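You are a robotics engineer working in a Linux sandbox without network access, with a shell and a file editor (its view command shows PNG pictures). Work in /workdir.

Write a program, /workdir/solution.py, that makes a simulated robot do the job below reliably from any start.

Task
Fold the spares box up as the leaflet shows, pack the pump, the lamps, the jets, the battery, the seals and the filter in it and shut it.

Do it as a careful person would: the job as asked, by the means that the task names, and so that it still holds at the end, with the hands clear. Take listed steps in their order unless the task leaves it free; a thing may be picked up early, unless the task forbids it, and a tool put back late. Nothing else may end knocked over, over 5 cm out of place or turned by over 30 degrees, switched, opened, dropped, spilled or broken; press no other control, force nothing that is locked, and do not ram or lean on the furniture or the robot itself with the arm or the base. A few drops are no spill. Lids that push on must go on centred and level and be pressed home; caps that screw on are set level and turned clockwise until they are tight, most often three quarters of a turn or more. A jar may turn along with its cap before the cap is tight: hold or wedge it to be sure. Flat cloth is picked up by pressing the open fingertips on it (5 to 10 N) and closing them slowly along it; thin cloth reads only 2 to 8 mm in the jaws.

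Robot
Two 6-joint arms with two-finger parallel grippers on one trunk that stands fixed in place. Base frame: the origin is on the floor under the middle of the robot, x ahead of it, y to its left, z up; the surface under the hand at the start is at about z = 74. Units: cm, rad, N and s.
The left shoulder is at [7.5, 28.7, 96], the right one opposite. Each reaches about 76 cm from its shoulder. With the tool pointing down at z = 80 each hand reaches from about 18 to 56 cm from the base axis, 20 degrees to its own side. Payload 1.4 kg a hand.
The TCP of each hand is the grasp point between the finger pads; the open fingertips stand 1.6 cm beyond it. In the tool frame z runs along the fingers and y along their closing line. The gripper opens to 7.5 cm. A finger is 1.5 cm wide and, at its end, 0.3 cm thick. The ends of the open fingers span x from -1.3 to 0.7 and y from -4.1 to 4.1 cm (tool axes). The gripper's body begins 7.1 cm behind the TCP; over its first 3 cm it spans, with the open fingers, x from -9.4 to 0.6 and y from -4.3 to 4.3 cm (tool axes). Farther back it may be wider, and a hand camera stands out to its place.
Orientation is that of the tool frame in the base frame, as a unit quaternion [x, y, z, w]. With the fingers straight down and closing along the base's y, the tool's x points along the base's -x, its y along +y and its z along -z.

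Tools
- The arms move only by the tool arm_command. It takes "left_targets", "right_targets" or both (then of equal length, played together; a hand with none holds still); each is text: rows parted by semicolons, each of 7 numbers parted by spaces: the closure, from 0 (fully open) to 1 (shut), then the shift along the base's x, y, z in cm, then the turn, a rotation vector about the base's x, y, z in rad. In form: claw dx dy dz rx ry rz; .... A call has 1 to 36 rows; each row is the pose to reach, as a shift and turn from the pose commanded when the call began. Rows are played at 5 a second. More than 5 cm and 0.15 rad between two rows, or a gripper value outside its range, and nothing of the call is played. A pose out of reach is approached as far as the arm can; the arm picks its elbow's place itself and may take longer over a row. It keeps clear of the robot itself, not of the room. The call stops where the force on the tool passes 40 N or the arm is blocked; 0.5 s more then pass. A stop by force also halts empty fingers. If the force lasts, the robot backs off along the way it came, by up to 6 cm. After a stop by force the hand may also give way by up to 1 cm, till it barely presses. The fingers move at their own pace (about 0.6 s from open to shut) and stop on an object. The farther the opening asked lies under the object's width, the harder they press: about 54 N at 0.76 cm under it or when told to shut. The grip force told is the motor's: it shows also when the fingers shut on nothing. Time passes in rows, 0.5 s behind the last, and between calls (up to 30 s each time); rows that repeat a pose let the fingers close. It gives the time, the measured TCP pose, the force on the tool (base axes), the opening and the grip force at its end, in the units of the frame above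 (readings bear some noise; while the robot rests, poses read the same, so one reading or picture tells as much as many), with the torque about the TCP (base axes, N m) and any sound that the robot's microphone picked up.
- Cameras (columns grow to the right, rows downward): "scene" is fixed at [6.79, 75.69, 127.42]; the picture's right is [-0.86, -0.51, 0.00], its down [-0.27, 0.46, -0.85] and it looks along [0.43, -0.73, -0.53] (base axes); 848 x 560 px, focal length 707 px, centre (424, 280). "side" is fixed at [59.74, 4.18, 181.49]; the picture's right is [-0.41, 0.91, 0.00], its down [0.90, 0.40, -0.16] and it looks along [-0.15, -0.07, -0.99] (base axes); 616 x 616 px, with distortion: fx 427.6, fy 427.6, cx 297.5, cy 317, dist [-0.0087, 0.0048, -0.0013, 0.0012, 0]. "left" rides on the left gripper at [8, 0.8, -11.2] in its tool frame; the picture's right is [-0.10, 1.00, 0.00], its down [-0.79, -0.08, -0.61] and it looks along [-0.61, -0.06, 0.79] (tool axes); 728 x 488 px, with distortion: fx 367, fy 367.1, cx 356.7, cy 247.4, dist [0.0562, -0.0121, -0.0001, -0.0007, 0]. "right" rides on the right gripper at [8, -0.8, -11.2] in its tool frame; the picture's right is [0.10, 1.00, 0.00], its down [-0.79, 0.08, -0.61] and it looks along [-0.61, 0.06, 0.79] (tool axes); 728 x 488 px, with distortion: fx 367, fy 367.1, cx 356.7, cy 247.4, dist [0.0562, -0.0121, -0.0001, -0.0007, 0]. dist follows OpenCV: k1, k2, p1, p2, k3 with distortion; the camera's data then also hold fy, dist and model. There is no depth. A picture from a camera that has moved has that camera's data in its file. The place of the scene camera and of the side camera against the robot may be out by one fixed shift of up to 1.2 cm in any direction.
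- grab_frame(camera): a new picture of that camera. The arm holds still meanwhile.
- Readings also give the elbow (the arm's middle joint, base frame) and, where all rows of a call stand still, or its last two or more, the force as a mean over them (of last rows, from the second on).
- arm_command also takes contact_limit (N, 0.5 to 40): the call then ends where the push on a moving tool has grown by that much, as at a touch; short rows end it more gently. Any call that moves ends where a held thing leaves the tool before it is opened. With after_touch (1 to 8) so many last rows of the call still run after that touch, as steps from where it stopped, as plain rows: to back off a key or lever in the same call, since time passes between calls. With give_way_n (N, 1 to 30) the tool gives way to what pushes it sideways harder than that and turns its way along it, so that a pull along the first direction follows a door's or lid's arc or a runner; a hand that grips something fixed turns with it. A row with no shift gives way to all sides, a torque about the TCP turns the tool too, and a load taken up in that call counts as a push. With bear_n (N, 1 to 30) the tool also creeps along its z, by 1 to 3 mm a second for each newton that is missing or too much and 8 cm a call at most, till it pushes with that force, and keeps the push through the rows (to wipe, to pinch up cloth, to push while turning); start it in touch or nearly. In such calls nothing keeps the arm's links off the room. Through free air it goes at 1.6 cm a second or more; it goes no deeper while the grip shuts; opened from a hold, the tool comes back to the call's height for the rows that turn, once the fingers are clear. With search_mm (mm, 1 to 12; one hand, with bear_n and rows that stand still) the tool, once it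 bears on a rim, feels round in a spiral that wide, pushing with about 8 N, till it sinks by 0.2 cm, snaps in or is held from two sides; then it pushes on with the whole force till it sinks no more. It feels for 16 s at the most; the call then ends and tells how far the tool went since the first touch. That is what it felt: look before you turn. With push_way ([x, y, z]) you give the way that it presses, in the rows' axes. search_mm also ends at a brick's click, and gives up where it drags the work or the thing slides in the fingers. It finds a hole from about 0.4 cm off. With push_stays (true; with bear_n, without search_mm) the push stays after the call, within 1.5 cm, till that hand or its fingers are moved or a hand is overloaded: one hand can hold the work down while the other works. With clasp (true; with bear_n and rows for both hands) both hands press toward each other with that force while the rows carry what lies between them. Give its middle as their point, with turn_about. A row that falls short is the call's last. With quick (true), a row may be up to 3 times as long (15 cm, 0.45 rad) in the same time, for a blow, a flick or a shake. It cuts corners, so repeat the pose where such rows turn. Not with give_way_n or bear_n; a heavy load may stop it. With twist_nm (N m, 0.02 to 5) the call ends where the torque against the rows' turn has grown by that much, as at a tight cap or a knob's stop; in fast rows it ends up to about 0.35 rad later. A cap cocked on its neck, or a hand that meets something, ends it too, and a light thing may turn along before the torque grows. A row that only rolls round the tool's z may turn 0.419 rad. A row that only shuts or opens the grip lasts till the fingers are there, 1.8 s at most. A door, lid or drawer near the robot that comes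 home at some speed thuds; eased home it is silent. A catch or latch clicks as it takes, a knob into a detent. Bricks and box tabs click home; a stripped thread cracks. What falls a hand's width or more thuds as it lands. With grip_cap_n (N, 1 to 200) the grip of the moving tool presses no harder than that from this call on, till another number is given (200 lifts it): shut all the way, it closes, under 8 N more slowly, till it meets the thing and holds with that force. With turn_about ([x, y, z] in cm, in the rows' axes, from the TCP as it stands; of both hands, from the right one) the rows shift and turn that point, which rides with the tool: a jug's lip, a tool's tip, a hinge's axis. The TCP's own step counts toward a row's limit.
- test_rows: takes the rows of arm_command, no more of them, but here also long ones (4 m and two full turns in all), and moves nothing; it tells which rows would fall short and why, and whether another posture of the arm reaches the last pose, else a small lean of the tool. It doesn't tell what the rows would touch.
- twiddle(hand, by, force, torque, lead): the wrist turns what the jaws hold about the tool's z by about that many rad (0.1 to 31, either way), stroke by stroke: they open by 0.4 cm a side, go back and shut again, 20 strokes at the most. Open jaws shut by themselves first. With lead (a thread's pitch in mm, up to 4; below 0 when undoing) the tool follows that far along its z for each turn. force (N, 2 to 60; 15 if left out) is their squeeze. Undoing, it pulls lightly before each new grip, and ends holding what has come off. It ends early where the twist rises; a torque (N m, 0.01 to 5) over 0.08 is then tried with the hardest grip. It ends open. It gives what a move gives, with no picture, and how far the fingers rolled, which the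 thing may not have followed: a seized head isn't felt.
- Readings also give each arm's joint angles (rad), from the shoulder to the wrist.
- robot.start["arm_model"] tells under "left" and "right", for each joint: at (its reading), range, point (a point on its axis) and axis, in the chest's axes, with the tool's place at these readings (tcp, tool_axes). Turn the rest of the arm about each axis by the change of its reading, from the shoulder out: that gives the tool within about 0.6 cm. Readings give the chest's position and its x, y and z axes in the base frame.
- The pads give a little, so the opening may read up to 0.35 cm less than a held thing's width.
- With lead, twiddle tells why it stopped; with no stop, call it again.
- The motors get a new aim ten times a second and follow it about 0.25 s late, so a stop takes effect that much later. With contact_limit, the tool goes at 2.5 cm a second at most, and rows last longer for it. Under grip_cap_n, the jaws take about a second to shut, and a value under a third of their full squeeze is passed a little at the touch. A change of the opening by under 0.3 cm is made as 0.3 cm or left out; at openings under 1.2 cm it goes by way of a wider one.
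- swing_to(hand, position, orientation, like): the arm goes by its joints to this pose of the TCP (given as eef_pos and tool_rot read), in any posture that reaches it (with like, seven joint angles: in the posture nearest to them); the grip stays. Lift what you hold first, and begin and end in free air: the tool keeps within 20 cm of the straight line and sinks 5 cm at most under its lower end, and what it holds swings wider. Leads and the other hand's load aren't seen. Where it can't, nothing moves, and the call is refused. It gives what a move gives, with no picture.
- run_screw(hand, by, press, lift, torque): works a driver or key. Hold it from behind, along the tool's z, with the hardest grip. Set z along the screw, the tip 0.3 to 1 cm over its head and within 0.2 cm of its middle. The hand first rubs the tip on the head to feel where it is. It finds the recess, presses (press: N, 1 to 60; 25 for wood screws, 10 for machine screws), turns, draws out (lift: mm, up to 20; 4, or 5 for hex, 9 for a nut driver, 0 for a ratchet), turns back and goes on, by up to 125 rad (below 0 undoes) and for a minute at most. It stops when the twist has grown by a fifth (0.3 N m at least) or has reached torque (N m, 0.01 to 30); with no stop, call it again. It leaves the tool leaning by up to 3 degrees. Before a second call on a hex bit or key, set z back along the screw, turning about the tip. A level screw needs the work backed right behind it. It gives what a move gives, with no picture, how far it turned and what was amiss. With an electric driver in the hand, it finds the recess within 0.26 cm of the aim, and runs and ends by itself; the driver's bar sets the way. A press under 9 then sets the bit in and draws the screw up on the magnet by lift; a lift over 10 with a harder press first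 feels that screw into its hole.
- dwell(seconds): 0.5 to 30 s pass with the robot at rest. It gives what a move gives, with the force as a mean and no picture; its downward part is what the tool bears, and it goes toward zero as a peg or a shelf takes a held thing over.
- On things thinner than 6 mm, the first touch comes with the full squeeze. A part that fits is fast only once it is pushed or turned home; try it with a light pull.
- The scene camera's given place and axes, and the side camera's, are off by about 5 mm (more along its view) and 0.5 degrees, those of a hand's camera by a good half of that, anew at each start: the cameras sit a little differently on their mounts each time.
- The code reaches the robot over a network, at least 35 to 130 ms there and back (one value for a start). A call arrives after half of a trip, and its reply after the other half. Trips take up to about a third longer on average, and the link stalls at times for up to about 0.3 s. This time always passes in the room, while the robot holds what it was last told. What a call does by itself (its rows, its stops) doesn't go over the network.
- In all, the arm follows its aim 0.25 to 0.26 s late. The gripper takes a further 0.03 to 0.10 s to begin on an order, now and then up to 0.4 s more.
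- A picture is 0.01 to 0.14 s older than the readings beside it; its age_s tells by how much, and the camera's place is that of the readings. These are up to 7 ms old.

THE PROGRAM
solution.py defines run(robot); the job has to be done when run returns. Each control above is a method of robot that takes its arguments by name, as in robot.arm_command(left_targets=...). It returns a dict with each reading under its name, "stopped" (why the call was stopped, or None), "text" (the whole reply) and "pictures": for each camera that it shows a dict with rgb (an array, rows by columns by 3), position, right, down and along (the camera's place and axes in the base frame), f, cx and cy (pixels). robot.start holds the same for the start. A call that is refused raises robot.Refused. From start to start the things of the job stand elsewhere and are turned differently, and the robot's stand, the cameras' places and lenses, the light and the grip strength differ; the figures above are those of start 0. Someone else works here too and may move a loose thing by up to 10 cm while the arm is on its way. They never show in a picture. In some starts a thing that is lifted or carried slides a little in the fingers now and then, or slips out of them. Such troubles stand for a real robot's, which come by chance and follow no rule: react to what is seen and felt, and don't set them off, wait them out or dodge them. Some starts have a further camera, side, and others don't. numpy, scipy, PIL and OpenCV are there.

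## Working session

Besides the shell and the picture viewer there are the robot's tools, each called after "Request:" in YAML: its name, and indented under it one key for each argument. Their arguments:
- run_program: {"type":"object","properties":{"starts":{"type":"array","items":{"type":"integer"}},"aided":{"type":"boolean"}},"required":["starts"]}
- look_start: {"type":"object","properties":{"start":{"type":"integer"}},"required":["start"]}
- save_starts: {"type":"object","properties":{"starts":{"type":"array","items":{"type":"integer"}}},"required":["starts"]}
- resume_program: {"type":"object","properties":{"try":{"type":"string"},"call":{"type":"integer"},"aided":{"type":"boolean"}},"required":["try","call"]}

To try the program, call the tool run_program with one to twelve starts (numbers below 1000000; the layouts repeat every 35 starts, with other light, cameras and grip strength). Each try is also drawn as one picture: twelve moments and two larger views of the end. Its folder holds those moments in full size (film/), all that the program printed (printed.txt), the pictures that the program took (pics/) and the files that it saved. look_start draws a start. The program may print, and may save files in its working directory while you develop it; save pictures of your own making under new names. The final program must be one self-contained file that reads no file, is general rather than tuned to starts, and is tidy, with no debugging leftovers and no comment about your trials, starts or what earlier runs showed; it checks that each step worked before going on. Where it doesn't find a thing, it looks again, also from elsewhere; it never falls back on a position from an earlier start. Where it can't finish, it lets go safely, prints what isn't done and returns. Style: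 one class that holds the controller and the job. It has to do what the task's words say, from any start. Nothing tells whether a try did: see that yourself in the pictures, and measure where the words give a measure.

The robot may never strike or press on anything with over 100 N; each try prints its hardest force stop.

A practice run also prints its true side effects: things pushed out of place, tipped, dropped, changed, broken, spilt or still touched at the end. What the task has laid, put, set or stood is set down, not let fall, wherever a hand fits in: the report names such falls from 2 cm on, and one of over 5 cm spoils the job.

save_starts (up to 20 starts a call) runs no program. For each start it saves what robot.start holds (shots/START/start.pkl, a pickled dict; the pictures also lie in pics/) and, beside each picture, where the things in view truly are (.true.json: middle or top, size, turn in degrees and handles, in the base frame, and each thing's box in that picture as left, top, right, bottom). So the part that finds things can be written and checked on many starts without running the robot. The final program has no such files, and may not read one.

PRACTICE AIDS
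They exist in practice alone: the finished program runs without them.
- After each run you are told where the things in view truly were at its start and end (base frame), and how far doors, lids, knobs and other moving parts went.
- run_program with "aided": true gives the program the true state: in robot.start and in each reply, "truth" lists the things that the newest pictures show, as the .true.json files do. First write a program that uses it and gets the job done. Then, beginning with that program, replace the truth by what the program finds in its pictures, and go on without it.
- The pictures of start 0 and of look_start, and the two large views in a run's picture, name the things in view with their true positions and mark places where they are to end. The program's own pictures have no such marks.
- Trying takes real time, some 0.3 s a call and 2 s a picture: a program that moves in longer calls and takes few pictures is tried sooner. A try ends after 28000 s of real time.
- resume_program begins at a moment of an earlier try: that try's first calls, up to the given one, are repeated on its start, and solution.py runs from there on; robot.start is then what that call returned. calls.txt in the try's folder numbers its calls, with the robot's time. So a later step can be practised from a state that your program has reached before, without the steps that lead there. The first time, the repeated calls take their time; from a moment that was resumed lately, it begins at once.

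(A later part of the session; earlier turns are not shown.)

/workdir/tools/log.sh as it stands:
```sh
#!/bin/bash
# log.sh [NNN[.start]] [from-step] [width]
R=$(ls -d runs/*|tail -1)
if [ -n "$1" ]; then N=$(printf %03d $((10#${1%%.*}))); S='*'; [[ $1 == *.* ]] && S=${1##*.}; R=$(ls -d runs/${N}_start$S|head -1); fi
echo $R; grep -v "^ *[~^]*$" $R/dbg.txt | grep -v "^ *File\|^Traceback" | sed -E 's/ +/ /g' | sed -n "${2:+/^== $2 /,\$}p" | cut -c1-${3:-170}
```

```bash
cd /workdir && cat src/e_fold.py | sed -n 1,330p
```

```text
    # ---------------------------------------------------------------- placing and holding the box

    def hinge(self, name, along, **folds):
        """A crease's frame: x leads out over the flat panel, y along the crease, z off the parent."""
        parent, point, axis, _ = PANELS[name]
        axis, up = np.array([*axis, 0.0]), np.array([0, 0, 1.0])
        origin = np.array([*point, CARD / 2]) + along * abs(axis)
        return panel_frames(self.box, {**self.folds, **folds})[parent] @ pose(origin, np.c_[np.cross(up, axis), -axis, up])

    def edge(self, name, hinge, along):
        """Where a flap's free edge is in a crease's frame."""
        _, point, axis, outline = PANELS[name]
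        outward = np.array([-axis[1], axis[0]])
        length = ((np.array(outline) - point) @ outward).max()
        place = (*(point + length * outward + along * np.abs(axis)), CARD / 2)
        return apply(inverse(hinge) @ panel_frames(self.box, self.folds)[name], place)

    def station(self, work):
        """Where the box is to stand for a piece of work: within reach, and with the place of work on the table."""
        inset, nearest, farthest, turn = STATIONS[work]
        return pose((np.clip(self.table[0] + inset, nearest, farthest), 0, TABLE), rot("z", turn))

    def bring(self, work):
        for _ in range(6):
            goal = self.station(work)
            if (abs(gap(self.box, goal)[[0, 1, 5]]) < (1.8, 3.0, 0.11)).all():
                return
            if self.folds["front"] > 80 and "front" not in self.working:
                self.carry(["front"], 0, goal)
            elif max(self.folds["side", 1], self.folds["side", -1]) > 65:
                self.carry([("side", side) for side in (-1, 1) if self.folds["side", side] > 65], -2, goal)
            else:
                self.slide(goal)
        raise Unfinished("the box doesn't get to where it can be worked on")

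    def end_grips(self, hand, boxes):
        """Poses, for each pose of the blank, in which shut fingertips stand on the table at one of its ends."""
        def grip(box, place, lean):
            return box @ pose((*place, 0), rot("y", -lean) @ DOWN, TIP + (np.clip(lean / 10, -0.7, 0.6), 0, 0.1))

        def fits(box, place, lean):
            return all(self.reaches(hand, shifted(grip(box, place, lean), box[:3, 1] * np.sign(place[1]) * out)) for out in (0, 2))

        places = [(x, 33.5) for x in (0, -3.5, 3.5, -7, 7)] + [(11.8, 27.95), (-11.8, 27.95)]
        for place in places if hand == "left" else [(x, -19.45) for x in (0, -1.5, 1.5, -3, 3, -8.4, 8.4)]:
            leans = [next((lean for lean in (10, 20, 0, 30, -12, 39, -22, 46, -32) if fits(box, place, lean)), None)
                     for box in (boxes[0], boxes[-1])]
            if None not in leans and min(apply(box, (*place, 0))[0] for box in boxes) > self.table[0] + 2:
                return [grip(box, place, lean) for box, lean in zip(boxes, np.linspace(*leans, len(boxes)))]
        raise Unfinished(f"the {hand} hand can't reach the end of the blank")

    def slide(self, goal):
        """Clasp the flat blank by its two ends and slide it to goal."""
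        for _ in range(4):
            first = self.box
            for hand, way in (("left", 1), ("right", -1)):
                self.travel(hand, self.above(hand, shifted(self.end_grips(hand, [self.box])[0], way * 1.5 * self.box[:3, 1]), 5), 0.97)
            self.look("right")
            if np.linalg.norm(gap(self.box, first) * (1, 1, 1, 0, 0, 30)) < 2:
                break
        count = 8 + int(np.linalg.norm(gap(goal, self.box) * (1, 1, 1, 0, 0, 30)))
        boxes = [blend(self.box, goal, share) for share in np.linspace(0, 1, count)]
        ends, down, along, away = {hand: self.end_grips(hand, boxes) for hand in HANDS}, {}, {}, {}
        for hand, way in (("left", 1), ("right", -1)):
            grips = ends[hand]
            outside = shifted(grips[0], way * 1.5 * self.box[:3, 1])
            drag = apply(grips[-1], TIP) - apply(grips[0], TIP)
            drag *= min(2.0, 4.5 / (np.linalg.norm(drag) + 1e-6))
            down[hand] = [self.above(hand, outside, 1.5), shifted(outside, (0, 0, -0.2))]
            along[hand] = [(shifted(grip, (0, 0, -0.2)), (0, 0, -5) + 6 * unit(apply(other, TIP) - apply(grip, TIP)) + drag * (k > 0))
                           for k, (grip, other) in enumerate(zip(grips, ends[OTHER[hand]]))]
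        self.move_both(down, step=1.5)
        self.move_both({hand: path[:1] for hand, path in along.items()}, step=1.0)
        self.move_both({hand: path[1:] for hand, path in along.items()})
        for _ in range(3):
            short = {hand: goal[:3, :3].T @ (apply(along[hand][-1][0], TIP) - apply(self.real(hand), TIP)) for hand in HANDS}
            short = {hand: goal[:3, :3] @ (short[hand][0], (short["left"][1] + short["right"][1]) / 2, 0) for hand in HANDS}
            if max(map(np.linalg.norm, short.values())) > 0.7:
                self.move_both({hand: [(along[hand][-1][0], self.push[hand][:3] + np.clip(1.5 * short[hand], -3, 3))] for hand in HANDS}, step=1)
        for hand, way in (("left", 1), ("right", -1)):
            clear = shifted(self.real(hand), way * 0.8 * goal[:3, 1] + (0, 0, 0.5))
            away[hand] = [clear, self.above(hand, clear, 8)]
        self.move_both(away, step=2)
        self.box = goal
        self.park("left")
        self.travel("right", self.overlook("right", 12), 0)
        self.look("right")

    def gripping(self, hinge, grip, angle, reach):
        """The pose of a hand that pinches a flap from its free edge, the fingertips so far from the crease."""
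        return hinge @ pose((0, 0, 0), rot("y", 90 - angle)) @ pose((0, 0, reach), grip, TIP)

    def wall_grip(self, names, along, moves):
        """A pose from which the right hand can pinch one of these standing walls and follow the box's moves."""
        for lean in LEANS:
            for name in names:
                for flip in (1, -1):
                    hinge = self.hinge(name, along) @ pose((-0.35 * (name == "front"), 0, 0))
                    grip = self.gripping(hinge, across(flip, lean), 90, 2.3)
                    if all(self.reaches("right", move @ grip) for move in moves):
                        return grip
        raise Unfinished("the right hand can't reach a wall")

    def pinch(self, hand, grip):
        """Come down astride a wall and shut the fingers on it; tells whether they hold it."""
        self.travel(hand, self.above(hand, grip, 4.5), 0.25, grip)
        self.move(hand, 1, grip_cap_n=200)
        return 0.08 < self.width(hand) < 1.4

    def release(self, hand, grip):
        self.move(hand, grip, 0.35, grip, grip, grip, self.above(hand, grip, 7))

    def carry(self, names, along, goal):
        """Slide the box to goal by one of its walls."""
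        def plan():
            return self.wall_grip(names, along, [blend(self.box, goal, share) @ inverse(self.box) for share in (0, 0.5, 1)]),

        grip, = self.prepare("right", None, plan)
        if self.pinch("right", grip):
            grip, self.box = goal @ inverse(self.box) @ grip, goal
            self.move("right", grip, step=2)
            self.settle("right", grip, 0.5, (1, 1, 0))
        self.release("right", self.aim("right"))
        self.look("right")

    def prepare(self, hand, work, plan, hold=None):
        """Have the box at its station, held if need be, and a hand over the first pose of a plan made on a fresh look."""
        for attempt in range(6):
            if work:
                self.bring(work)
            if hold:
                hold()
            else:
                self.park(OTHER[hand])
            result = plan()
            over = self.above(hand, result[0], 7)
            if self.watcher == hand and np.linalg.norm(gap(self.aim(hand), over) * np.repeat((1, 10 * (attempt < 2)), 3)) < 6.5:
                return result
            self.travel(hand, over, min(self.closure[hand], 0.3))
            self.look(hand)
        raise Unfinished("the box doesn't stay in its place")

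    def pin(self, hand, spot, force):
        """Pin the box to the table with shut fingers; spot is their pose and force their push, in the box frame."""
        for _ in range(4):
            miss = abs(apply(inverse(self.box) @ self.real(hand), TIP) - apply(spot, TIP))
            if (miss < (2, 1.2, 0.8)).all() and self.push[hand].any():
                return
            if (miss > (2, 0.5, 0.6)).any():
                self.park(OTHER[hand])
                self.travel(hand, self.above(hand, self.box @ spot, 4), 0.97)
                self.look(hand)
                self.travel(hand, self.above(hand, self.box @ spot, 1.2), 0.97)
                self.settle(hand, self.above(hand, self.box @ spot, 1.2))
            self.move(hand, self.box @ shifted(spot, (0, 0, -0.3)), (self.box @ spot, self.box[:3, :3] @ force), step=1.2)
        raise Unfinished("the box can't be held")

    def hold_flat(self, x, y, force):
        """Hold the blank down with the left hand at a place that lies on the table."""
        place = (max(x, self.table[0] + 4 - self.box[0, 3]), y, CARD)
        turn = self.bearing("left", apply(self.box, place)) - heading(self.box)
        self.pin("left", pose(place, rot("z", turn) @ rot("y", -25) @ DOWN, TIP + (0.6, 0, 0.1)), (0, 0, -force))

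    def hold_wall(self, force=14):
        """Hold the box down by its front wall with the right hand, which leans out of the way."""
        self.pin("right", pose((0, -7.7, 5.62), rot("x", 45) @ DOWN, TIP + (0, -0.3, 0.1)), (0, 2, -force))

    def grip_wall(self):
        """Pinch the front wall with the right hand and press it down, so that the box can neither slide nor tip."""
        for _ in range(3):
            if self.closure["right"] == 1 and self.width("right") > 0.5 and self.push["right"].any():
                return
            grip, = self.prepare("right", None, lambda: (self.wall_grip(["front"], 0, [np.eye(4)]),))
            if self.pinch("right", grip):
                self.move("right", (self.real("right"), (0, 0, -12)), step=1.5)
        raise Unfinished("the box can't be held")

    # ---------------------------------------------------------------- the sides, the wings and the ears

    def straddle(self, hinge, grip, roll, width, press=0.0, lift=0.0):
        """The pose and push of a hand whose inner fingertip stands on a flap's parent, right by the crease."""
        inward = np.array([0, -np.sign(grip[0, 1]) * width / 2, 0])
        target = hinge @ pose((-0.3, 0, CARD / 2), rot("y", -roll) @ grip, TIP + inward)
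        arm, down = target[:3, :3] @ inward, -hinge[:3, 2]
        return target, np.r_[(press - lift) * down, np.cross(arm, (press + lift) * down)]

    def farthest(self, hand, stance, first, last, lean_cost):
        """The grip across a crease with which a hand's stance gets farthest from first toward last, and how far."""
        def fits(grip, angle, rise=0):
            return self.reaches(hand, shifted(stance(grip, angle), (0, 0, rise)))

        best = (-np.inf, None, None)
        for lean in LEANS:
            for grip in (across(1, lean), across(-1, lean)):
                if last - lean_cost * lean > best[0] and fits(grip, first) and fits(grip, first, 3):
                    angles = np.arange(last, max(first, best[0] + lean_cost * lean), -2)
                    angle = next((angle for angle in angles if fits(grip, angle) and fits(grip, (first + angle) / 2)), None)
                    best = best if angle is None else (angle - lean_cost * lean, grip, angle)
        if best[1] is None:
            raise Unfinished(f"the {hand} hand can't reach the crease")
        return stance(best[1], first), *best[1:]

    def land(self, hand, stance, width, height):
        """Set the fingertips down on the work from a little above it."""
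        self.travel(hand, shifted(stance[0], (0, 0, height)), 1 - width / OPENING)
        self.settle(hand, shifted(stance[0], (0, 0, height)), axes=(1, 1, 0))
        aimed = shifted(stance[0], (apply(self.aim(hand), TIP) - apply(stance[0], TIP)) * (1, 1, 0))
        self.move(hand, shifted(aimed, (0, 0, -0.5)), (aimed, stance[1] / 2), step=1.2)
        felt = np.clip((apply(aimed, TIP) - apply(self.real(hand), TIP))[2], -0.8, 0.3)
        self.drift[hand] = shifted(self.drift[hand], (0, 0, felt))
        self.move(hand, (aimed, stance[1]), step=1.2)

    def pry(self, hand, name, along, work, attempt):
        """Raise a low flap: squeeze it between its crease and its free edge, and roll the hand."""
        def plan():
            hinge = self.hinge(name, along)
            edge = self.edge(name, hinge, along)
            return *self.farthest(hand, lambda grip, roll: self.straddle(hinge, grip, roll, edge[0])[0], -3.3, 46, 0.6), hinge, edge

        _, grip, roll, hinge, edge = self.prepare(hand, work, plan)
        # A flat flap is lifted by friction alone, so each new attempt squeezes and stands a little differently.
        squeeze, foot = ((14, 0), (17, -0.1), (15, 0.2), (19, -0.3))[attempt % 4]
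        if self.folds[name] > 8:
            squeeze, foot = 14 if self.folds[name] < 25 else 30, 0
        # At the table's brink the outer fingertip may not dip, or it catches on the table instead of the flap.
        brink = -1 < apply(hinge, edge)[0] - self.table[0] < 2.2
        dip, lift = (-1.5, 0) if brink and attempt % 3 != 1 else (-3.3, -6)
        at, wide = partial(self.straddle, hinge @ pose((foot, 0, 0)), grip), min(edge[0] + 2.2, np.hypot(*edge[::2]) + 1.2) - foot
        self.land(hand, at(dip, wide, 18, lift), wide, 2 + edge[2])
        self.move(hand, 1, at(dip, edge[0] - foot, 18, lift), step=1, grip_cap_n=squeeze)
        self.rest(0.6)
        span = self.width(hand)
        path = [at(0, span, 22), at(5, span, 25, 3), at(roll, span, 23, 3)]
        if span < edge[0] - 1.2:
            # The squeeze has folded the flap up between the fingers, or they have slipped off it.
            self.move(hand, at(0, 0.3, 12), step=1, grip_cap_n=30)
            self.rest(0.6)
            span, roll = self.width(hand), min(roll, 16 if name == "flap" else 34)
            path = [at(roll, span, 8)]
        if span > 0.08 and not self.move(hand, *path, step=1):
            self.rest(2.5)
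        self.move(hand, 1 - wide / OPENING, at(roll / 2, wide, 6), at(0, wide)[0], self.above(hand, at(0, wide)[0], 7))
        self.folds[name] += 18
        self.look(hand)

    def bend(self, hand, name, along):
        """Pinch a standing side or wing and swing it far over, so that it springs back upright."""
        def plan():
            hinge = self.hinge(name, along)
            return *self.farthest(hand, lambda grip, angle: self.gripping(hinge, grip, angle, reach), 90, last, 0.05), hinge

        # A side meets more resistance than a wing: its ears jam on the flat walls.
        reach, last, torque = (2.6, 150, 14) if name[0] == "side" else (2.2, 154, 4)
        upright, grip, top, hinge = self.prepare(hand, "near wing's swing" if name == ("wing", -1) else "far " + name[0], plan)
        arc = [self.gripping(hinge, grip, angle, reach) for angle in np.linspace(90, top, 5)]
        if self.pinch(hand, shifted(upright, hinge[:3, 0] * (reach + 0.9) * np.cos(np.radians(self.folds[name])))):
            self.move(hand, *[(target, np.r_[0, 0, -1, -torque * k * hinge[:3, 1]]) for k, target in enumerate(arc)])
            self.rest(SETTING + 2)
            self.move(hand, *arc[-2::-1])
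            self.folds[name] = 86
            self.folds.update({ear: -9 for ear in CREASES if PANELS[ear][0] == name})
        self.release(hand, upright)
        self.look(hand)

    def raise_flap(self, name):
        """Work a side or a wing until it stands upright by itself."""
        hand, along = ("right", -4) if name[0] == "side" else ("left", 22.5)
        work, wanted = ("far " if name[1] > 0 else "near ") + name[0], 85 if name[0] == "side" else 87
        self.working = (name,)
        for attempt in range(12):
            if self.folds[name] < 52:
                self.pry(hand, name, along - 2.3 * (work == "far side"), work, attempt)
                continue
            self.bend(hand, name, along)
            if self.folds[name] >= wanted:
                return
            wanted -= 1.5
        raise Unfinished(f"a {name[0]} doesn't stay up")

    def ear_grip(self, name, flip, angle):
        """The pose of a hand that pinches an ear from above."""
        end, side = (-1 if name[0] == "front ear" else 1), name[1]
        swing = pose((side * 10.15, end * 7.83, 0), rot("z", end * side * angle))
        return self.box @ swing @ pose((0, end * (4.5 if flip * end < 0 else 3.8), 3.2), rot("z", 90 * flip) @ DOWN, TIP)

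    def ear_swing(self, hand, name):
        """The pose astride an ear, and the grip and the angles with which the wrist swings it farthest."""
        middle = apply(panel_frames(self.box, self.folds)[name], (name[1] * 14.2, PANELS[name][3][2][1], CARD / 2))
        swings = []
        for flip in (1, -1):
            for first in self.folds[name] + np.array([0, 12, 24, 36]):
                angles = np.linspace(first, 153, 13)
                grips = [self.ear_grip(name, flip, angle) for angle in angles]
                astride = shifted(grips[0], (middle - apply(grips[0], TIP)) * (1, 1, 0))
                count = next((k for k, grip in enumerate(grips) if not self.reaches(hand, grip)), 13)
                if count > 1 and self.reaches(hand, astride):
                    swings.append((angles[count - 1] - 0.1 * first, astride, flip, angles[:count]))
        if not swings:
            raise Unfinished(f"the {hand} hand can't reach a {name[0]}")
        return max(swings, key=lambda swing: swing[0])[1:]

    def fold_ear(self, name):
        """Pinch an ear, swing it far into the box and let it spring back square."""
        hand, work, hold = "left", "back ear", self.hold_wall
        if name[0] == "front ear":
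            hand, work, hold = "right", "far side", lambda: self.hold_flat(0, 18, 12)
        self.working = (name,)
        for _ in range(4):
            astride, flip, angles = self.prepare(hand, work, lambda: self.ear_swing(hand, name), hold)
            arc = [self.ear_grip(name, flip, angle) for angle in angles]
            self.travel(hand, self.above(hand, astride, 4), 0.3, astride)
            self.move(hand, 1, arc[0], 1, grip_cap_n=200)
            if 0.08 < self.width(hand) < 0.7:
                self.move(hand, *arc[1:])
                self.rest(SETTING)
                self.folds[name] = SET * (angles[-1] - 12)
                arc = [self.ear_grip(name, flip, angle) for angle in np.linspace(max(angles[0], self.folds[name]), angles[-1], 5)]
                self.move(hand, *arc[-2::-1], 0.5, arc[0], arc[0], self.above(hand, arc[0], 7))
            else:
                self.release(hand, arc[0])
            self.look(hand)
            if self.folds[name] <= 76:
                # The camera may have had the ear edge-on.
                self.move(hand, self.above(hand, shifted(self.aim(hand), 6 * PANELS[name][2][0] * self.box[:3, 1]), 0))
                self.look(hand)
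            if self.folds[name] > 76:
                return
        raise Unfinished(f"a {name[0]} doesn't stay in")
```

```bash
cd /workdir && sed -n 330,622p src/e_fold.py
```

```text
    # ---------------------------------------------------------------- the front wall

    def tilt(self, top):
        """Pitch the box by a side, so that the table bends the flat front wall up."""
        def plan():
            crease = self.hinge("front", 0)
            swings = [crease @ pose((0, 0, 0), rot("y", angle)) @ inverse(crease) for angle in np.linspace(0, top, 5)]
            return self.wall_grip([("side", -1), ("side", 1)], -4, swings), swings

        grip, swings = self.prepare("right", "front", plan)
        if self.pinch("right", grip):
            self.move("right", *[(swing @ grip, (0, 0, -2)) for swing in swings[1:]], step=2)
            self.rest(SETTING)
            self.move("right", *[swing @ grip for swing in swings[-2::-1]], step=2)
            self.folds["front"] = SET * (top - 10)
        self.release("right", grip)
        self.look("right")

    def rolling(self, front, bend, width, force):
        """The pose and push of the right hand while its inner fingertip bears on the inner wall's outer face."""
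        frame = panel_frames(self.box, {**self.folds, "front": front, "top": bend, "inner": bend})["inner"]
        turn = self.box[:3, :3] @ rot("x", np.interp(front + 2 * bend, (30, 90), (40, 22))) @ DOWN
        inward = np.array([0, width / 2 + 0.15, 0])
        push = force * spin(np.radians(np.interp(front + 2 * bend, (20, 70), (-35, 0))) * self.box[:3, 0]) @ frame[:3, 2]
        return pose(apply(frame, (FRONT_GRIP, -17.85, -0.15)), turn, TIP + inward), np.r_[push, np.cross(turn @ inward, push)]

    def astride(self, width, y, z, roll, force=0):
        """The closure, pose and push of the right hand across the front wall, its inner fingertip at y and z."""
        return 1 - width / OPENING, (self.box @ pose((FRONT_GRIP, y, z), rot("x", roll) @ DOWN, TIP + (0, width / 2, 0)), (0, 0, -force))

    def front_entry(self):
        """Where the right hand starts toward the front wall, its closure, and its way up with the wall."""
        front, bend = self.folds["front"], (self.folds["top"] + self.folds["inner"]) / 2
        if bend > 38:
            # The strip is curled already: the outer finger lifts the wall itself.
            stages = [self.astride(6.5, -3.7 - 4.2 * np.cos(angle), 4.7 + max(0.5, 4.2 * np.sin(angle)), 45)[1]
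                      for angle in np.radians(np.linspace(min(front, 80), 91, 6))]
            return shifted(stages[0][0], -2.5 * self.box[:3, 1]), 1 - 6.5 / OPENING, [*stages, *self.astride(5.3, -3.7, 6.7, 30)]
        touch = self.rolling(front, bend, 0.1, 0)[0]
        outside = shifted(touch, -2 * panel_frames(self.box, self.folds)["inner"][:3, 2])
        if front + 2 * bend < 90:
            hinge = self.hinge("front", FRONT_GRIP)
            edge = self.edge("inner", hinge, FRONT_GRIP)
            touch = pose(apply(hinge, (edge[0] - 0.3, 0, max(0.5, edge[2] - 2.0))), touch[:3, :3], TIP)
            outside = shifted(touch, -2 * self.box[:3, 1])
        high, bent = max(front, 72), max(bend, 24)
        path = [touch] + [self.rolling(front + share * (high - front), bend + share * (bent - bend), 0.1, 2.5) for share in np.linspace(0, 1, 7)[1:]]
        for share in np.linspace(0, 1, 5)[1:]:
            path += [1 - 6.5 * share / OPENING, self.rolling(high + (87 - high) * share, bent + 6 * share, 6.5 * share, 3)]
        return outside, 0.98, path + [self.rolling(86, max(angle, bent + 6), 6.5, 4) for angle in (40, 48, 56)]

    def roll_front(self):
        """Lift the front wall, and roll its top and the inner wall down over the ears."""
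        outside, closure, path = self.prepare("right", "front", self.front_entry, lambda: self.hold_flat(-3, 5, 18))
        self.travel("right", self.above("right", outside, 3), closure, outside)
        self.move("right", *path, step=0.8, grip_cap_n=200)
        stages = ((5.3, -3.7, 4.8, 15, 9), (5.0, -3.8, 3.8, 8, 11), (4.5, -4.1, 2.8, 3, 11), (4.0, -4.5, 1.8, 0, 9), (3.9, -4.6, 1.0, 0, 5))
        for stage in (*stages, stages[-1][:4]):
            self.move("right", *self.astride(*stage), step=1.5)
        self.folds.update(front=88, top=85, inner=85)

    def lock_front(self):
        """Squeeze the inner wall against the front wall while the left hand presses its tabs down; tells whether they click."""
        def squeezing(width):
            return list(self.astride(width, max(width, 0.9) - 8.3, 1.0, 0))

        def pressing(y, z):
            return self.box @ pose((-8.5, y, z), rot("y", -27) @ rot("z", -90) @ DOWN, TIP + (0, 0.25, 0.1))

        clicks = self.clicks
        for width in (3, 2.2, 1.6, 0.85):
            self.move("right", *squeezing(width), step=1.5, grip_cap_n=200)
        self.move("left", self.aim("left"), self.above("left", self.aim("left"), 8), pressing(3, 8.5), pressing(-7.65, 7.5))
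        self.settle("left", pressing(-7.65, 7.0))
        self.move("left", pressing(-7.65, 5.5), step=1.2)
        for width in (0.85, 0.5, 1.25, 0.8, 1.25, 0.3, 1.25, 0.8):
            self.move_both({"left": [(pressing(-7.65, 5.6), (0, 0, -15))], "right": squeezing(width)}, step=1.2)
            self.rest(1)
            if self.clicks >= clicks + 2:
                break
        there = squeezing(0.9)[1][0]
        self.move_both({"left": [(pressing(-7.65, 5.5), (0, 0, -18))], "right": [0, *[there] * 8]})
        self.move("left", pressing(-7.65, 5.7), pressing(-7.65, 8), pressing(5, 9))
        self.move("right", self.above("right", there, 10))
        return self.clicks >= clicks + 2

    def fold_front(self):
        self.working = ("front",)
        for attempt in range(7):
            if self.folds["front"] + self.folds["top"] / 2 < 10:
                self.tilt(36 + 4 * min(attempt, 2))
                continue
            self.roll_front()
            clicked = self.lock_front()
            self.look("right")
            if self.folds["front"] > 80 and (clicked or attempt > 2):
                self.working, self.locked = (), [name for name in CREASES if _lineage(name)[-1] != "back" and name[0] != "back ear"]
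                self.folds.update(dict.fromkeys(self.locked, 90.0))
                return
        raise Unfinished("the inner wall's tabs don't catch")

    # ---------------------------------------------------------------- the lid

    def lift_lid(self):
        """Pinch the lid's flap, fold it, and lift the lid by it so far that the back wall stays off the table."""
        def lifting(grip, back, flap, force=0):
            hinge = self.hinge("flap", 0, back=back, lid=0)
            return self.gripping(hinge, grip, flap, 0.5), force * hinge[:3, 2]

        def plan():
            grips = [across(flip, lean) for lean in LEANS[:4] for flip in (1, -1)]
            counts = [next((k for k, stage in enumerate(stages) if not self.reaches("left", lifting(grip, *stage)[0])), len(stages))
                      for grip in grips]
            if max(counts) < 6:
                raise Unfinished("the left hand can't lift the lid")
            grip = grips[np.argmax(counts)]
            return lifting(grip, self.folds["back"], 90)[0], grip, stages[1:max(counts)]

        stages = [(0, 106, 0), (0, 100, 0), (10, 92, 0.5), (20, 85, 1), (30, 77, 1.2), (40, 70, 1.3), (50, 65, 1.4), (60, 62, 1.5), (70, 62, 1.5)]
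        _, grip, stages = self.prepare("left", "lid", plan, self.grip_wall)
        at = partial(self.straddle, self.hinge("flap", 0, back=0, lid=0) @ pose((0.3, 0, 0)), grip)
        edge = self.edge("flap", self.hinge("flap", 0), 0)
        wide = edge[0] + 1.1
        self.land("left", at(0, wide, 14, -4), wide, 2 + edge[2] + self.hinge("flap", 0)[2, 3] - TABLE)
        path = [entry for width in np.linspace(wide, 0.3, 7)[1:] for entry in (1 - width / OPENING, at(0, width, 14, -4))]
        self.move("left", *path, 1, at(0, 0.3, 8), step=1, grip_cap_n=30)
        self.rest(0.6)
        if 0.08 < self.width("left") < 0.7:
            self.move("left", at(16, 0.3, 6), step=1.5)
            self.rest(SETTING)
            self.move("left", *[lifting(grip, *stage) for stage in stages], step=2.5)
            self.rest(3)
            self.move("left", *[lifting(grip, *stage) for stage in stages[-2:3:-1]], lifting(grip, 28, 62)[0], step=2.5)
            self.folds.update(back=23, lid=0, flap=59)
            self.working = ("back",)
        there = self.aim("left")
        self.move("left", 0.5, there, there, there @ pose((0, 0, -6)), step=2.5)
        self.look("left")

    def fold_flap(self):
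        """Give the lid's flap a fold that leaves it springy: it holds the lid by pressing on the inner wall."""
        for attempt in range(8):
            # A wing that was knocked back would land on its side and keep the lid open.
            for wing in (("wing", 1), ("wing", -1)):
                if self.folds[wing] < 81 and self.folds["back"] < 10:
                    self.raise_flap(wing)
            self.working = ("flap",)
            if self.folds["flap"] < 28:
                self.pry("left", "flap", -2.5, "lid", attempt)
            else:
                self.lift_lid()
                if "back" in self.working and self.folds["back"] + self.folds["lid"] > 13:
                    return
        raise Unfinished("the lid's flap doesn't stay up")

    def nudging(self, back, lid, reach, width, normal=0.0, along=0.0, centre=None, slack=0.0):
        """The closure, pose and push of the left hand on the lid's outside, its upper fingertip reach from the hinge."""
        frame, total = panel_frames(self.box, {**self.folds, "back": back, "lid": lid})["lid"], back + lid
        place = apply(frame, (0, 28.85, 0)) - (15.4 - reach) * self.box[:3, :3] @ rot("x", max(57, total))[:, 1]
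        place -= 7.6 * np.radians(slack) * frame[:3, 2]
        corner = (0, -width / 2 - np.interp(total, (120, 135), (0.3, 0.15)), 0.1)
        target = pose(place, self.box[:3, :3] @ rot("x", -min(45, 180 - total + slack)) @ DOWN, TIP + corner)
        force = normal * frame[:3, 2] + along * frame[:3, 1]
        arm = (place if centre is None else apply(frame, (0, 13.46 + centre, 0))) - apply(target, TIP)
        return 1 - width / OPENING, (target, np.r_[force, np.cross(arm, force)])

    def push_back_up(self, hold):
        """Get the left hand behind the lid and push until the back wall stands.

        A lid that is bent already is pushed next to its hinge: bent farther, it would set its wings down on the ears."""
        def plan():
            touch = self.nudging(self.folds["back"], self.folds["lid"], 2.2 if bent else 12.8, 0.2)[1][0]
            outside = shifted(touch, self.box[:3, :3] @ (0, 4.5, 0.5 if bent else -0.5))
            return shifted(outside, (0, 0, 3)), outside, touch

        bent = self.folds["lid"] > 30
        _, outside, touch = self.prepare("left", "lid", plan, hold)
        stages = [(32, 5, 12.8, 0.2, 1.5), (45, 8, 12.8, 2, 1.5), (60, 8, 12.8, 4, 1.6), (75, 8, 11.5, 6, 1.8, -1), (88, 8, 9, 7.3, 2, -1)]
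        if bent:
            stages = [(65, 0, 2.0, 0.2, 2), (78, 0, 1.9, 0.2, 3), (90, 0, 1.9, 0.2, 4, -1), (90, 0, 5.5, 3.8, 4, -1, 1.7), (90, 0, 9, 7.3, 4, -1, 1.7)]
        stages = [(back, max(lid, self.folds["lid"]), *rest) for back, lid, *rest in stages if back > min(self.folds["back"] + 3, 80)]
        self.move("left", 0.97, self.above("left", outside, 5), outside, grip_cap_n=200)
        self.move("left", touch, step=1.5)
        self.move("left", *[entry for stage in stages for entry in self.nudging(*stage)], step=1.5 if bent else 2.5)

    def raise_back(self):
        self.working = ("back",)
        for _ in range(3):
            self.push_back_up(self.grip_wall)
            lid = self.folds["lid"]
            self.move("left", *self.nudging(90, max(lid, 11), 9, 7.3, 2.5))
            self.rest(SETTING)
            closure, (last, _) = self.nudging(48, lid, 12.8, 0.2)
            away = shifted(last, self.box[:3, :3] @ (0, 3.5, -0.5))
            self.move("left", *self.nudging(75, lid, 11.5, 5), *self.nudging(60, lid, 12.8, 2), closure, last, away,
                      self.above("left", away, 9), step=2.5)
            self.folds["back"] = 50
            self.park("left")
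            self.travel("right", self.overlook("right", 16), 0)
            self.look("right")
            if self.folds["back"] > 30:
                self.working = ()
                return
        raise Unfinished("the back wall doesn't stay up")

    def tucking(self, back, lid, flap, normal=0.0, off=0.0):
        """The pose and push of the right hand's shut fingers on the flap's outside, near its free edge."""
        frame = panel_frames(self.box, {**self.folds, "back": back, "lid": lid, "flap": flap})["flap"]
        corner = (0, np.interp(back + lid + flap, (215, 240), (-0.2, 0.4)), 0.1)
        target = pose(apply(frame, (0, 32.26, -off)), self.box[:3, :3] @ rot("x", 42) @ DOWN, TIP + corner)
        return target, normal * frame[:3, 2] + 0.6 * np.sign(normal) * frame[:3, 1]

    def look_at_lid(self, **expected):
        """Measure these creases with the right hand's camera while the back wall is upright."""
        self.working = tuple(expected)
        self.folds.update(expected, back=90)
        self.look("right", held=("back",))

    def lower_lid(self):
        """Bring the lid down with the left hand until the flap hangs over the front wall; tells whether it got there."""
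        self.push_back_up(self.hold_wall)
        stages = [(lid, 9, 7.3, normal) for lid, normal in ((20, 2.5), (32, 2.7), (45, 3)) if lid > self.folds["lid"]]
        self.move("left", *[entry for stage in stages for entry in self.nudging(90, *stage)],
                  *self.nudging(90, max(52, self.folds["lid"] + 3), 9, 7.3, 10, -3, 2.2), step=1.3)
        self.move("right", self.aim("right"), shifted(self.aim("right"), self.box[:3, :3] @ (0, -5, 2)), step=2)
        self.move("left", *self.nudging(90, 64, 9, 7.3, 12, -3, 2), step=1)
        for lid, normal in ((65, 3.5), (60, 2.5)):
            self.move("left", *self.nudging(90, lid, 9, 7.3, normal, 0, 1.5, 3), step=1)
            self.look_at_lid(lid=62)
            if self.folds["lid"] < 70:
                break
        return 52 < self.folds["lid"]

    def tuck_flap(self):
        """Press the lid down with the left hand while the right guides the flap in behind the inner wall; tells whether it is in."""
        def aside(target, *shift):
            return shifted(target, self.box[:3, :3] @ shift)

        angles = [self.folds[name] for name in ("back", "lid", "flap")]
        near = self.tucking(*angles, off=2)[0]
        self.move("right", aside(near, 0, -3, 0), near, step=2)
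        self.settle("right", near)
        self.move("right", self.tucking(*angles)[0], step=1)
        for lid, flap, normal in ((65, 76, 3), (66, 96, 3), (68, 118, 3.5), (73, 118, 5), (77, 114, 7), (80, 108, 8)):
            push = 0.086 * (flap - 59)
            self.move_both({"left": self.nudging(90, lid, 9, 7.3, normal, 0.3 * push, 1.5, 3),
                            "right": [self.tucking(90, lid, flap, push)]}, step=1)
        off = aside(self.aim("right"), 0, -1.2, 0.6)
        self.move_both({"left": self.nudging(90, 82, 9, 7.3, 10, 0, 4), "right": [off, aside(off, 0, -4, 2)]}, step=1)
        self.look_at_lid(lid=84, flap=90)
        return self.folds["flap"] > 79

    def press_lid(self):
        """Press the lid home near its front edge; tells whether it went down to the walls."""
        spot = self.box @ pose((0, -5, 5.1), rot("x", 42) @ DOWN, TIP + (0, -0.3, 0.1))
        self.folds.update(back=88, lid=90, flap=85)
        self.travel("right", shifted(spot, (0, 0, 4)), 0.97)
        self.move("right", spot, (spot, (0, 0, -8)), step=1.2)
        self.rest(SETTING)
        home = apply(self.real("right"), TIP)[2] < TABLE + 6.2
        self.move("right", spot, shifted(spot, self.box[:3, :3] @ (0, -5, 6)), step=2)
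        return home

    def leave_lid(self):
        """Take the hands off the lid, and tell how far it stays turned over: 180 degrees is shut."""
        self.park("right")
        there = self.aim("left")
        if there[2, 3] < TABLE + 20:
            self.move("left", there, shifted(there, (0, 0, 4)), self.above("left", shifted(there, 5 * self.box[:3, 1]), 16), step=2)
        self.rest(3)
        self.working = ("back",)
        self.look("left")
        return self.folds["back"] + self.folds["lid"]

    def shut_lid(self):
        """Only a flap that is in keeps the lid down; one that is outside is not pressed, since it would lose its fold."""
        for _ in range(4):
            if self.folds["flap"] < 40:
                raise Unfinished("the lid's flap has lost its fold")
            if self.lower_lid() and self.tuck_flap():
                self.move("left", *self.nudging(90, 90, 9, 7.3, 8, 0, 8), step=1)
            elif self.leave_lid() < 160:
                self.working = ("back", "flap")
                self.look("left")
                continue
            home = self.press_lid()
            if self.leave_lid() > 170 and self.folds["back"] > 78:
                if not home:
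                    print("The lid is down, but something under it keeps it from going quite home.")
                return
            self.folds["flap"] = 59
        raise Unfinished("the lid doesn't stay shut")
```

```bash
cd /workdir && tools/log.sh 127.78 9 200 | head -150
```

```text
runs/127_start78
== 9 the right wing call 426 t 686
 426 t=686 pry left W+ far wing
 428 look l (38.1,-0.1,-5) sh 0.45,0.80/163 dr 0.0,-0.1,-0.1 err -0.6,-0.7,0.2 W+=1(1) 
 441 look l (38.0,0.0,-5) sh 0.45,0.80/175 dr -0.6,-0.2,0.1 err -0.7,-0.6,0.3 W+=0(0) 
 443 t=716 pry left W+ far wing
 453 look l (37.9,-0.1,-5) sh 0.47,0.83/168 dr 0.1,-0.0,-0.1 err -0.8,-0.7,0.3 W+=1(2) 
 455 t=736 pry left W+ far wing
 465 look l (37.5,-0.4,-2) sh 0.53,0.84/176 dr 0.0,-0.1,-0.1 err -0.8,-0.7,0.1 W+=0(2) 
 467 t=756 pry left W+ far wing
 475 look l (37.5,-0.4,-2) sh 0.43,0.79/199 dr -0.5,-0.3,0.2 err -0.7,-0.7,0.1 W+=1(2) 
 477 t=774 pry left W+ far wing
 486 look l (37.4,-0.5,-1) sh 0.48,0.80/182 dr 0.1,-0.0,-0.1 err -0.8,-0.8,0.6 W+=10(12) 
 488 t=795 pry left W+ far wing
 497 look l (37.3,-0.6,-1) sh 0.39,0.78/195 dr 0.1,-0.1,-0.2 err -0.8,-0.9,-0.2 W+=6(8) 
 500 t=815 pry left W+ far wing
 509 look l (37.3,-0.5,-1) sh 0.47,0.80/201 dr -0.5,-0.5,0.1 err -0.8,-0.8,0.1 W+=6(7) 
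 511 t=830 pry left W+ far wing
 520 look l (37.0,-0.7,0) sh 0.50,0.80/188 dr 0.1,-0.0,-0.1 err -0.9,-0.9,0.4 W+=12(14) 
 523 t=850 pry left W+ far wing
 523 t=850 carry
 525 look r (37.0,-0.6,0) sh 0.77,0.79/271 dr 0.5,-0.2,-0.0 err -0.9,-0.8,0.3 W+=13 
 531 look r (38.4,0.2,-3) sh 0.81,0.77/271 dr 0.2,-0.1,0.2 err -0.8,-0.7,-0.3 W+=13 
 535 look l (38.6,0.4,-4) sh 0.68,0.83/347 dr -0.9,0.3,-0.1 err -0.6,-0.5,-0.5 W+=14(14) 
 550 look l (38.4,0.1,-2) sh 0.47,0.83/166 dr 0.0,-0.0,-0.0 err -0.7,-0.7,-0.3 W+=32(32) 
 552 t=894 pry left W+ far wing
 565 look l (37.5,-0.1,0) sh 0.48,0.82/171 dr 0.0,-0.1,-0.1 err -0.8,-0.8,0.0 W+=67(67) 
 567 t=916 bend left W+
 573 look l (36.9,-0.2,1) sh 0.72,0.83/189 dr -0.9,-0.2,0.0 err -0.8,-0.7,0.4 W+=89(88) 
== 10 the left wing call 575 t 937
 575 t=937 pry left W- near wing
 575 t=937 carry
 577 look r (36.9,-0.3,2) sh 0.98,0.82/271 dr 0.1,-0.3,0.2 err -0.8,-0.8,0.5 W-=1 
 584 look r (39.5,0.3,-4) sh 0.96,0.82/278 dr 0.1,-0.2,0.1 err -0.9,-0.8,0.0 W-=-1 
 588 look l (39.6,0.4,-4) sh 0.54,0.71/268 dr -1.0,-0.2,0.7 err -0.8,-0.7,-0.0 flap=-4(1) W-=-1(1) 
 601 look l (39.5,0.5,-4) sh 0.58,0.71/271 dr -0.9,-0.2,0.5 err -0.8,-0.7,0.4 flap=-4(1) W-=-2(0) 
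 603 t=979 pry left W- near wing
 611 look l (39.4,0.6,-3) sh 0.66,0.72/276 dr -1.0,-0.2,0.6 err -0.8,-0.7,-0.1 flap=-4(1) W-=-2(0) B-=92(88) 
 613 t=998 pry left W- near wing
 621 look l (39.3,0.6,-3) sh 0.76,0.75/286 dr -1.1,-0.3,0.5 err -0.8,-0.8,0.3 flap=-5(1) W-=-2(0) B-=93(88) 
 623 t=1017 pry left W- near wing
 ! stopped 627 pry<raise_flap<attempt row 2 (left hand): force at 40 [ 0.4 0.35 2.47 0.35 1.57 -1.21]
 631 look l (39.2,0.6,-2) sh 0.74,0.76/285 dr -1.0,-0.3,0.6 err -0.8,-0.8,0.5 flap=-4(1) W-=-2(0) 
 634 t=1038 pry left W- near wing
 644 look l (39.2,0.7,-2) sh 0.60,0.72/270 dr -1.0,-0.2,0.5 err -0.7,-0.8,-0.1 flap=-4(1) W-=-2(0) 
 647 t=1059 pry left W- near wing
 ! stopped 651 land<pry<raise_flap row 3 (left hand): force at 40 [ 0.41 0.33 2.49 0.31 1.54 -1.19]
 ! stopped 653 pry<raise_flap<attempt row 2 (left hand): force at 40 [ 0.41 0.33 2.49 0.33 1.55 -1.19]
 657 look l (39.1,0.8,-2) sh 0.54,0.70/267 dr -0.9,-0.3,0.5 err -0.8,-0.7,0.3 flap=-5(0) W-=-2(0) B-=92(88) 
 660 t=1082 pry left W- near wing
 669 look l (39.0,0.8,-1) sh 0.53,0.69/261 dr -0.7,-0.2,0.2 err -0.8,-0.7,-0.4 flap=-5(0) W-=-2(0) B-=93(88) 
 672 t=1103 pry left W- near wing
 681 look l (38.8,0.9,-0) sh 0.54,0.71/264 dr -0.6,-0.2,0.2 err -0.8,-0.8,0.5 flap=-5(0) W-=20(22) B-=92(88) 
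 684 t=1123 pry left W- near wing
 693 look l (38.6,1.0,1) sh 0.49,0.71/263 dr -0.6,-0.2,0.1 err -0.8,-0.8,0.5 flap=-4(0) W-=9(10) B-=92(88) 
 696 t=1146 pry left W- near wing
 706 look l (38.6,1.0,1) sh 0.54,0.71/264 dr -0.7,-0.2,0.2 err -0.8,-0.8,0.6 flap=-5(0) W-=16(18) B-=92(88) 
 708 t=1166 pry left W- near wing
 719 look l (38.8,1.4,3) sh 0.53,0.68/248 dr -0.4,-0.5,0.1 err -0.8,-0.7,0.6 W-=53(30) B-=92(88) 
 722 t=1189 bend left W-
 722 t=1189 carry
 724 look r (38.7,1.4,3) sh 0.98,0.82/269 dr 0.1,-0.3,0.3 err -0.9,-0.7,0.6 W-=30 
 730 look r (42.7,0.5,20) sh 0.98,0.83/269 dr -0.1,-0.1,0.1 err -0.8,-0.8,0.1 W-=30 
 734 look l (42.8,0.6,20) sh 0.73,0.77/276 dr -0.9,-0.2,0.7 err -0.7,-0.7,-0.0 flap=-4(0) W-=30(30) 
 742 look l (41.6,0.4,24) sh 0.86,0.81/290 dr -0.8,-0.2,0.5 err -0.7,-0.7,0.6 flap=-4(0) W-=92(88) 
== 11 the lid's flap call 745 t 1232
 745 t=1232 pry left flap lid
 745 t=1232 carry
 747 look r (41.6,0.4,24) sh 0.97,0.82/266 dr -0.0,-0.2,0.2 err -0.7,-0.7,0.7 flap=-3 
 753 look r (39.0,0.1,-4) sh 0.95,0.81/275 dr 0.3,-0.3,0.2 err -0.9,-0.8,0.3 top=90(85) flap=-0 
 757 look l (39.1,0.2,-4) sh 0.67,0.68/189 dr -0.7,-0.0,-0.0 err -0.8,-0.7,0.1 top=90(85) flap=-3(0) 
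 768 look l (39.1,0.3,-4) sh 0.57,0.64/184 dr -0.6,-0.0,-0.0 err -0.8,-0.6,0.2 top=90(85) flap=21(24) 
 770 t=1271 pry left flap lid
 780 look l (39.1,0.4,-4) sh 0.73,0.63/155 dr -0.6,0.1,0.0 err -0.8,-0.6,-0.3 top=90(85) flap=37(40) 
 782 t=1291 lift_lid
 784 look r (39.0,0.2,-4) sh 0.97,0.80/271 dr 0.2,-0.4,0.3 err -0.9,-0.8,0.3 top=90(85) flap=51 
 790 look l (39.1,0.5,-4) sh 0.76,0.71/161 dr -0.8,0.2,0.1 err -0.8,-0.7,0.1 top=90(86) inner=90(95) flap=39(40) 
 803 look l (39.0,0.3,-4) sh 0.87,0.82/238 dr -0.3,0.1,-0.1 err -0.8,-0.8,0.3 top=90(86) inner=90(95) back=24 lid=1 
== 12 the back wall call 806 t 1334
 806 t=1334 push_back_up
 807 look l (39.0,0.4,-4) sh 0.65,0.70/246 dr -0.5,0.1,-0.4 err -0.8,-0.7,0.3 top=90(86) inner=90(95) back=23 lid=1(-0) 
 818 look r (38.9,0.2,-4) sh 0.84,0.80/289 dr 0.2,-0.6,0.3 err -0.9,-0.9,0.3 top=90(85) inner=90(94) back=41 lid=0 
== 13 packing the pump call 820 t 1362
 823 see pump(35.9,42.4) m0.35 e(1.0,-0.8,-1)
 plan pump left lean 0 span 5.0 open 7.5 goal [34.36 5.32] in
 830 look l (39.0,0.3,-4) sh 0.59,0.69/234 dr -0.6,-0.3,0.1 err -0.8,-0.8,0.3 top=90(85) inner=90(94) 
 839 see pump(34.5,5.3) m0.15 e(-0.5,-0.5,1)
== 14 packing the lamps call 839 t 1394
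 841 see lamps(45.8,41.4) m0.07 e(-0.3,-1.1,-1)
 plan lamps left lean 0 span 4.0 open 7.0 goal [40.41 3.97] in
 847 look l (39.0,0.2,-4) sh 0.63,0.71/222 dr -0.7,-0.4,-0.1 err -0.8,-0.9,0.3 top=90(85) inner=90(94) 
 856 see lamps(40.4,4.1) m0.05 e(-0.7,-0.7,0)
== 15 packing the jets call 856 t 1421
 858 see jets(54.4,42.1) m0.12 e(-0.6,-0.9,1)
 plan jets left lean 10 span 2.6 open 5.6 goal [45.31 3.84] in
 863 look l (39.0,0.2,-4) sh 0.46,0.64/212 dr -0.6,-0.3,-0.3 err -0.8,-0.9,0.3 top=90(85) inner=90(94) 
 872 see jets(45.3,3.9) m0.28 e(-0.7,-0.3,4)
== 16 packing the battery call 872 t 1448
 875 see battery(36.0,-45.3) m0.13 e(-0.5,-2.5,1)
 plan battery right lean 0 span 2.2 open 5.2 goal [33.64 -1.46] in
 880 look r (38.9,0.2,-4) sh 0.75,0.73/224 dr 0.3,-0.0,-0.1 err -0.9,-0.9,0.3 top=90(85) inner=90(94) 
 888 see battery(33.8,-1.7) m0.21 e(-0.5,0.1,-1)
== 17 packing the seals call 888 t 1472
 890 see seals(36.0,-35.9) m0.09 e(-0.7,-1.1,-0)
 plan seals right lean 0 span 3.4 open 6.4 goal [39.2 -3.13] in
 896 look r (38.9,0.3,-4) sh 0.80,0.78/278 dr 0.2,-0.6,0.2 err -0.9,-0.8,0.3 top=90(85) inner=90(94) 
 905 see seals(39.6,-3.3) m0.16 e(-0.6,-0.6,2)
== 18 packing the filter call 905 t 1493
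 907 see filter(47.8,-40.6) m0.09 e(-0.1,-2.4,4)
 909 see filter(47.8,-40.5) m0.08 e(-0.1,-2.3,0)
 plan filter right lean 0 span 2.4 open 5.4 goal [44.51 -3.32] in
 915 look r (38.9,0.3,-4) sh 0.77,0.76/252 dr 0.0,-0.6,0.2 err -0.9,-0.8,0.3 top=90(85) inner=90(94) 
 923 see filter(45.1,-3.4) m0.06 e(-0.5,-0.7,-0)
== 19 seeing that all is packed call 923 t 1516
 924 look r (38.9,0.3,-4) sh 0.73,0.74/222 dr -0.2,-0.7,0.0 err -0.9,-0.8,0.4 top=90(85) inner=90(94) 
 926 see pump(34.2,5.1) m0.28 e(-0.8,-0.7,-0) lamps(40.4,4.2) m0.04 e(-0.7,-0.6,-0) jets(45.1,3.7) m0.37 e(-0.9,-0.5,3) battery(33.4,-2.4) m0.30 e(-0.9,-0.6,0) seals(39.4,-3.4) m0.17 e(-0.8,-0.7,1) fi
== 20 shutting the lid call 926 t 1520
 926 t=1520 lower_lid
 926 t=1520 push_back_up
 927 look r (38.9,0.2,-4) sh 0.88,0.81/277 dr -0.1,-0.2,0.2 err -0.9,-0.9,0.3 top=90(85) inner=90(94) 
 933 look l (38.9,0.2,-4) sh 0.71,0.72/226 dr -0.1,0.0,-0.2 err -0.9,-0.9,0.4 top=90(85) inner=90(94) 
 942 look r (38.9,0.2,-4) sh 0.81,0.83/196 dr -0.1,0.0,-0.0 err -0.9,-0.9,-0.1 top=90(85) inner=90(94) lid=82(81) 
 945 look r (39.0,0.2,-4) sh 0.75,0.81/157 dr -0.0,0.1,-0.1 err -0.8,-0.9,0.1 top=90(85) inner=90(94) lid=78(76) 
 956 look r (39.3,0.7,-2) sh 0.69,0.79/177 dr 0.2,-0.7,-0.2 err -0.8,-0.8,-0.2 top=90(84) inner=90(95) lid=86(84) flap=90(49) 
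 966 look l (39.2,0.7,-2) sh 0.72,0.72/222 dr -0.0,-0.3,0.2 err -0.9,-0.8,-0.0 back=52(53) lid=55(54) flap=85(31) B+=85(90) 
 969 t=1582 lower_lid
 969 t=1582 push_back_up
 972 look r (39.2,0.6,-2) sh 0.63,0.72/188 dr -0.3,-0.1,0.2 err -0.9,-0.9,0.0 top=90(84) inner=90(95) back=52 lid=56(54) flap=59(31) 
 978 look l (39.2,0.6,-2) sh 0.78,0.80/151 dr -0.1,0.1,-0.0 err -0.9,-0.9,-0.1 top=90(84) inner=90(95) back=51 lid=54(54) flap=59(31) 
 987 look r (39.3,0.6,-2) sh 0.80,0.81/192 dr -0.1,-0.1,0.1 err -0.8,-0.9,-0.2 top=90(84) inner=90(95) lid=85(84) flap=59(38) 
 990 look r (39.3,0.6,-2) sh 0.80,0.82/194 dr -0.1,-0.1,0.2 err -0.8,-0.9,-0.0 top=90(84) inner=90(95) lid=85(84) flap=59(38) B+=83(90) 
 1002 look r (39.2,0.6,-2) sh 0.81,0.83/210 dr -0.0,-0.4,-0.1 err -0.9,-0.9,-0.3 top=90(84) inner=90(95) lid=89(87) flap=90(23) 
 1012 look l (39.3,0.6,-2) sh 0.74,0.73/222 dr -0.1,-0.3,0.2 err -0.8,-0.9,-0.1 back=53(54) lid=56(55) flap=85(25) B+=80(90) 
 1015 t=1654 lower_lid
 1015 t=1654 push_back_up
 1017 look r (39.3,0.6,-2) sh 0.59,0.68/177 dr -0.3,-0.1,0.2 err -0.8,-0.9,0.0 top=90(84) inner=90(95) back=51 lid=55(54) flap=59(25) 
 1025 look l (39.3,0.6,-2) sh 0.69,0.76/147 dr -0.0,0.1,-0.1 err -0.8,-0.9,-0.2 top=90(84) inner=90(95) back=52 lid=54(54) flap=59(25) 
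 1035 look r (39.3,0.5,-2) sh 0.80,0.83/200 dr -0.1,-0.0,0.1 err -0.8,-0.9,-0.2 top=90(84) inner=90(95) lid=85(84) flap=61(32) 
 1038 look r (39.3,0.5,-2) sh 0.79,0.84/199 dr -0.0,0.0,0.1 err -0.8,-0.9,-0.1 top=90(84) inner=90(95) lid=85(84) flap=62(32) B-=85(90) 
 1050 look r (39.2,0.6,-2) sh 0.81,0.80/204 dr 0.0,-0.5,-0.2 err -0.9,-0.8,-0.3 top=90(84) inner=90(95) lid=89(87) flap=90(18) B-=83(90) 
 1060 look l (39.3,0.6,-2) sh 0.70,0.70/224 dr -0.2,-0.3,0.2 err -0.8,-0.8,-0.3 back=52(54) lid=56(55) flap=85(24) B+=77(90) B-=80(88) 
 1063 t=1728 lower_lid
 1063 t=1728 push_back_up
 1065 look r (39.3,0.6,-2) sh 0.64,0.69/182 dr -0.2,-0.2,0.3 err -0.8,-0.8,-0.2 top=90(84) inner=90(95) back=51 lid=55(55) flap=59(24) 
 1070 look l (39.3,0.5,-2) sh 0.77,0.75/150 dr -0.1,0.0,-0.1 err -0.8,-0.9,-0.3 top=90(84) inner=90(95) back=51 lid=55(55) flap=59(24) 
 1080 look r (39.3,0.5,-2) sh 0.72,0.80/183 dr 0.1,0.0,0.1 err -0.8,-0.9,-0.2 top=90(84) inner=90(95) lid=84(84) flap=60(24) B+=76(90) B-=77(90) 
 1083 look r (39.3,0.5,-2) sh 0.69,0.76/172 dr 0.1,0.1,0.1 err -0.8,-0.9,-0.3 top=90(84) inner=90(95) lid=80(82) flap=59(24) B+=76(90) B-=77(90) 
 1096 look r (39.3,0.6,-2) sh 0.79,0.79/198 dr 0.0,-0.5,-0.3 err -0.8,-0.8,-0.3 top=90(84) inner=90(95) lid=89(88) flap=90(17) B-=76(90) 
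 1106 look l (39.3,0.5,-2) sh 0.71,0.72/224 dr -0.1,-0.3,0.2 err -0.8,-0.9,-0.3 back=52(53) lid=56(55) flap=85(24) B+=76(90) B-=77(88) cpu 4.2
 ! withdraw: the lid doesn't stay shut
```

```bash
cd /workdir && for r in runs/123_start* runs/127_start*; do echo "## $r"; awk '/^== 20/{f=1} f' $r/printed.txt | grep -E "look|stopped|!" | sed -E 's/ +/ /g; s/sh [0-9.,\/]+ //; s/top=[0-9()]+ //; s/inner=[0-9()]+ //' | cut -c1-140 | head -8 | tail -6; done 2>&1 | head -190
```

```text
## runs/123_start36
## runs/123_start42
## runs/123_start45
## runs/123_start47
## runs/123_start51
## runs/123_start53
## runs/123_start54
## runs/123_start58
## runs/123_start60
## runs/123_start65
## runs/123_start67
## runs/123_start68
## runs/127_start102
## runs/127_start70
## runs/127_start72
## runs/127_start73
## runs/127_start74
## runs/127_start75
## runs/127_start76
## runs/127_start77
## runs/127_start78
## runs/127_start79
## runs/127_start80
## runs/127_start86
```

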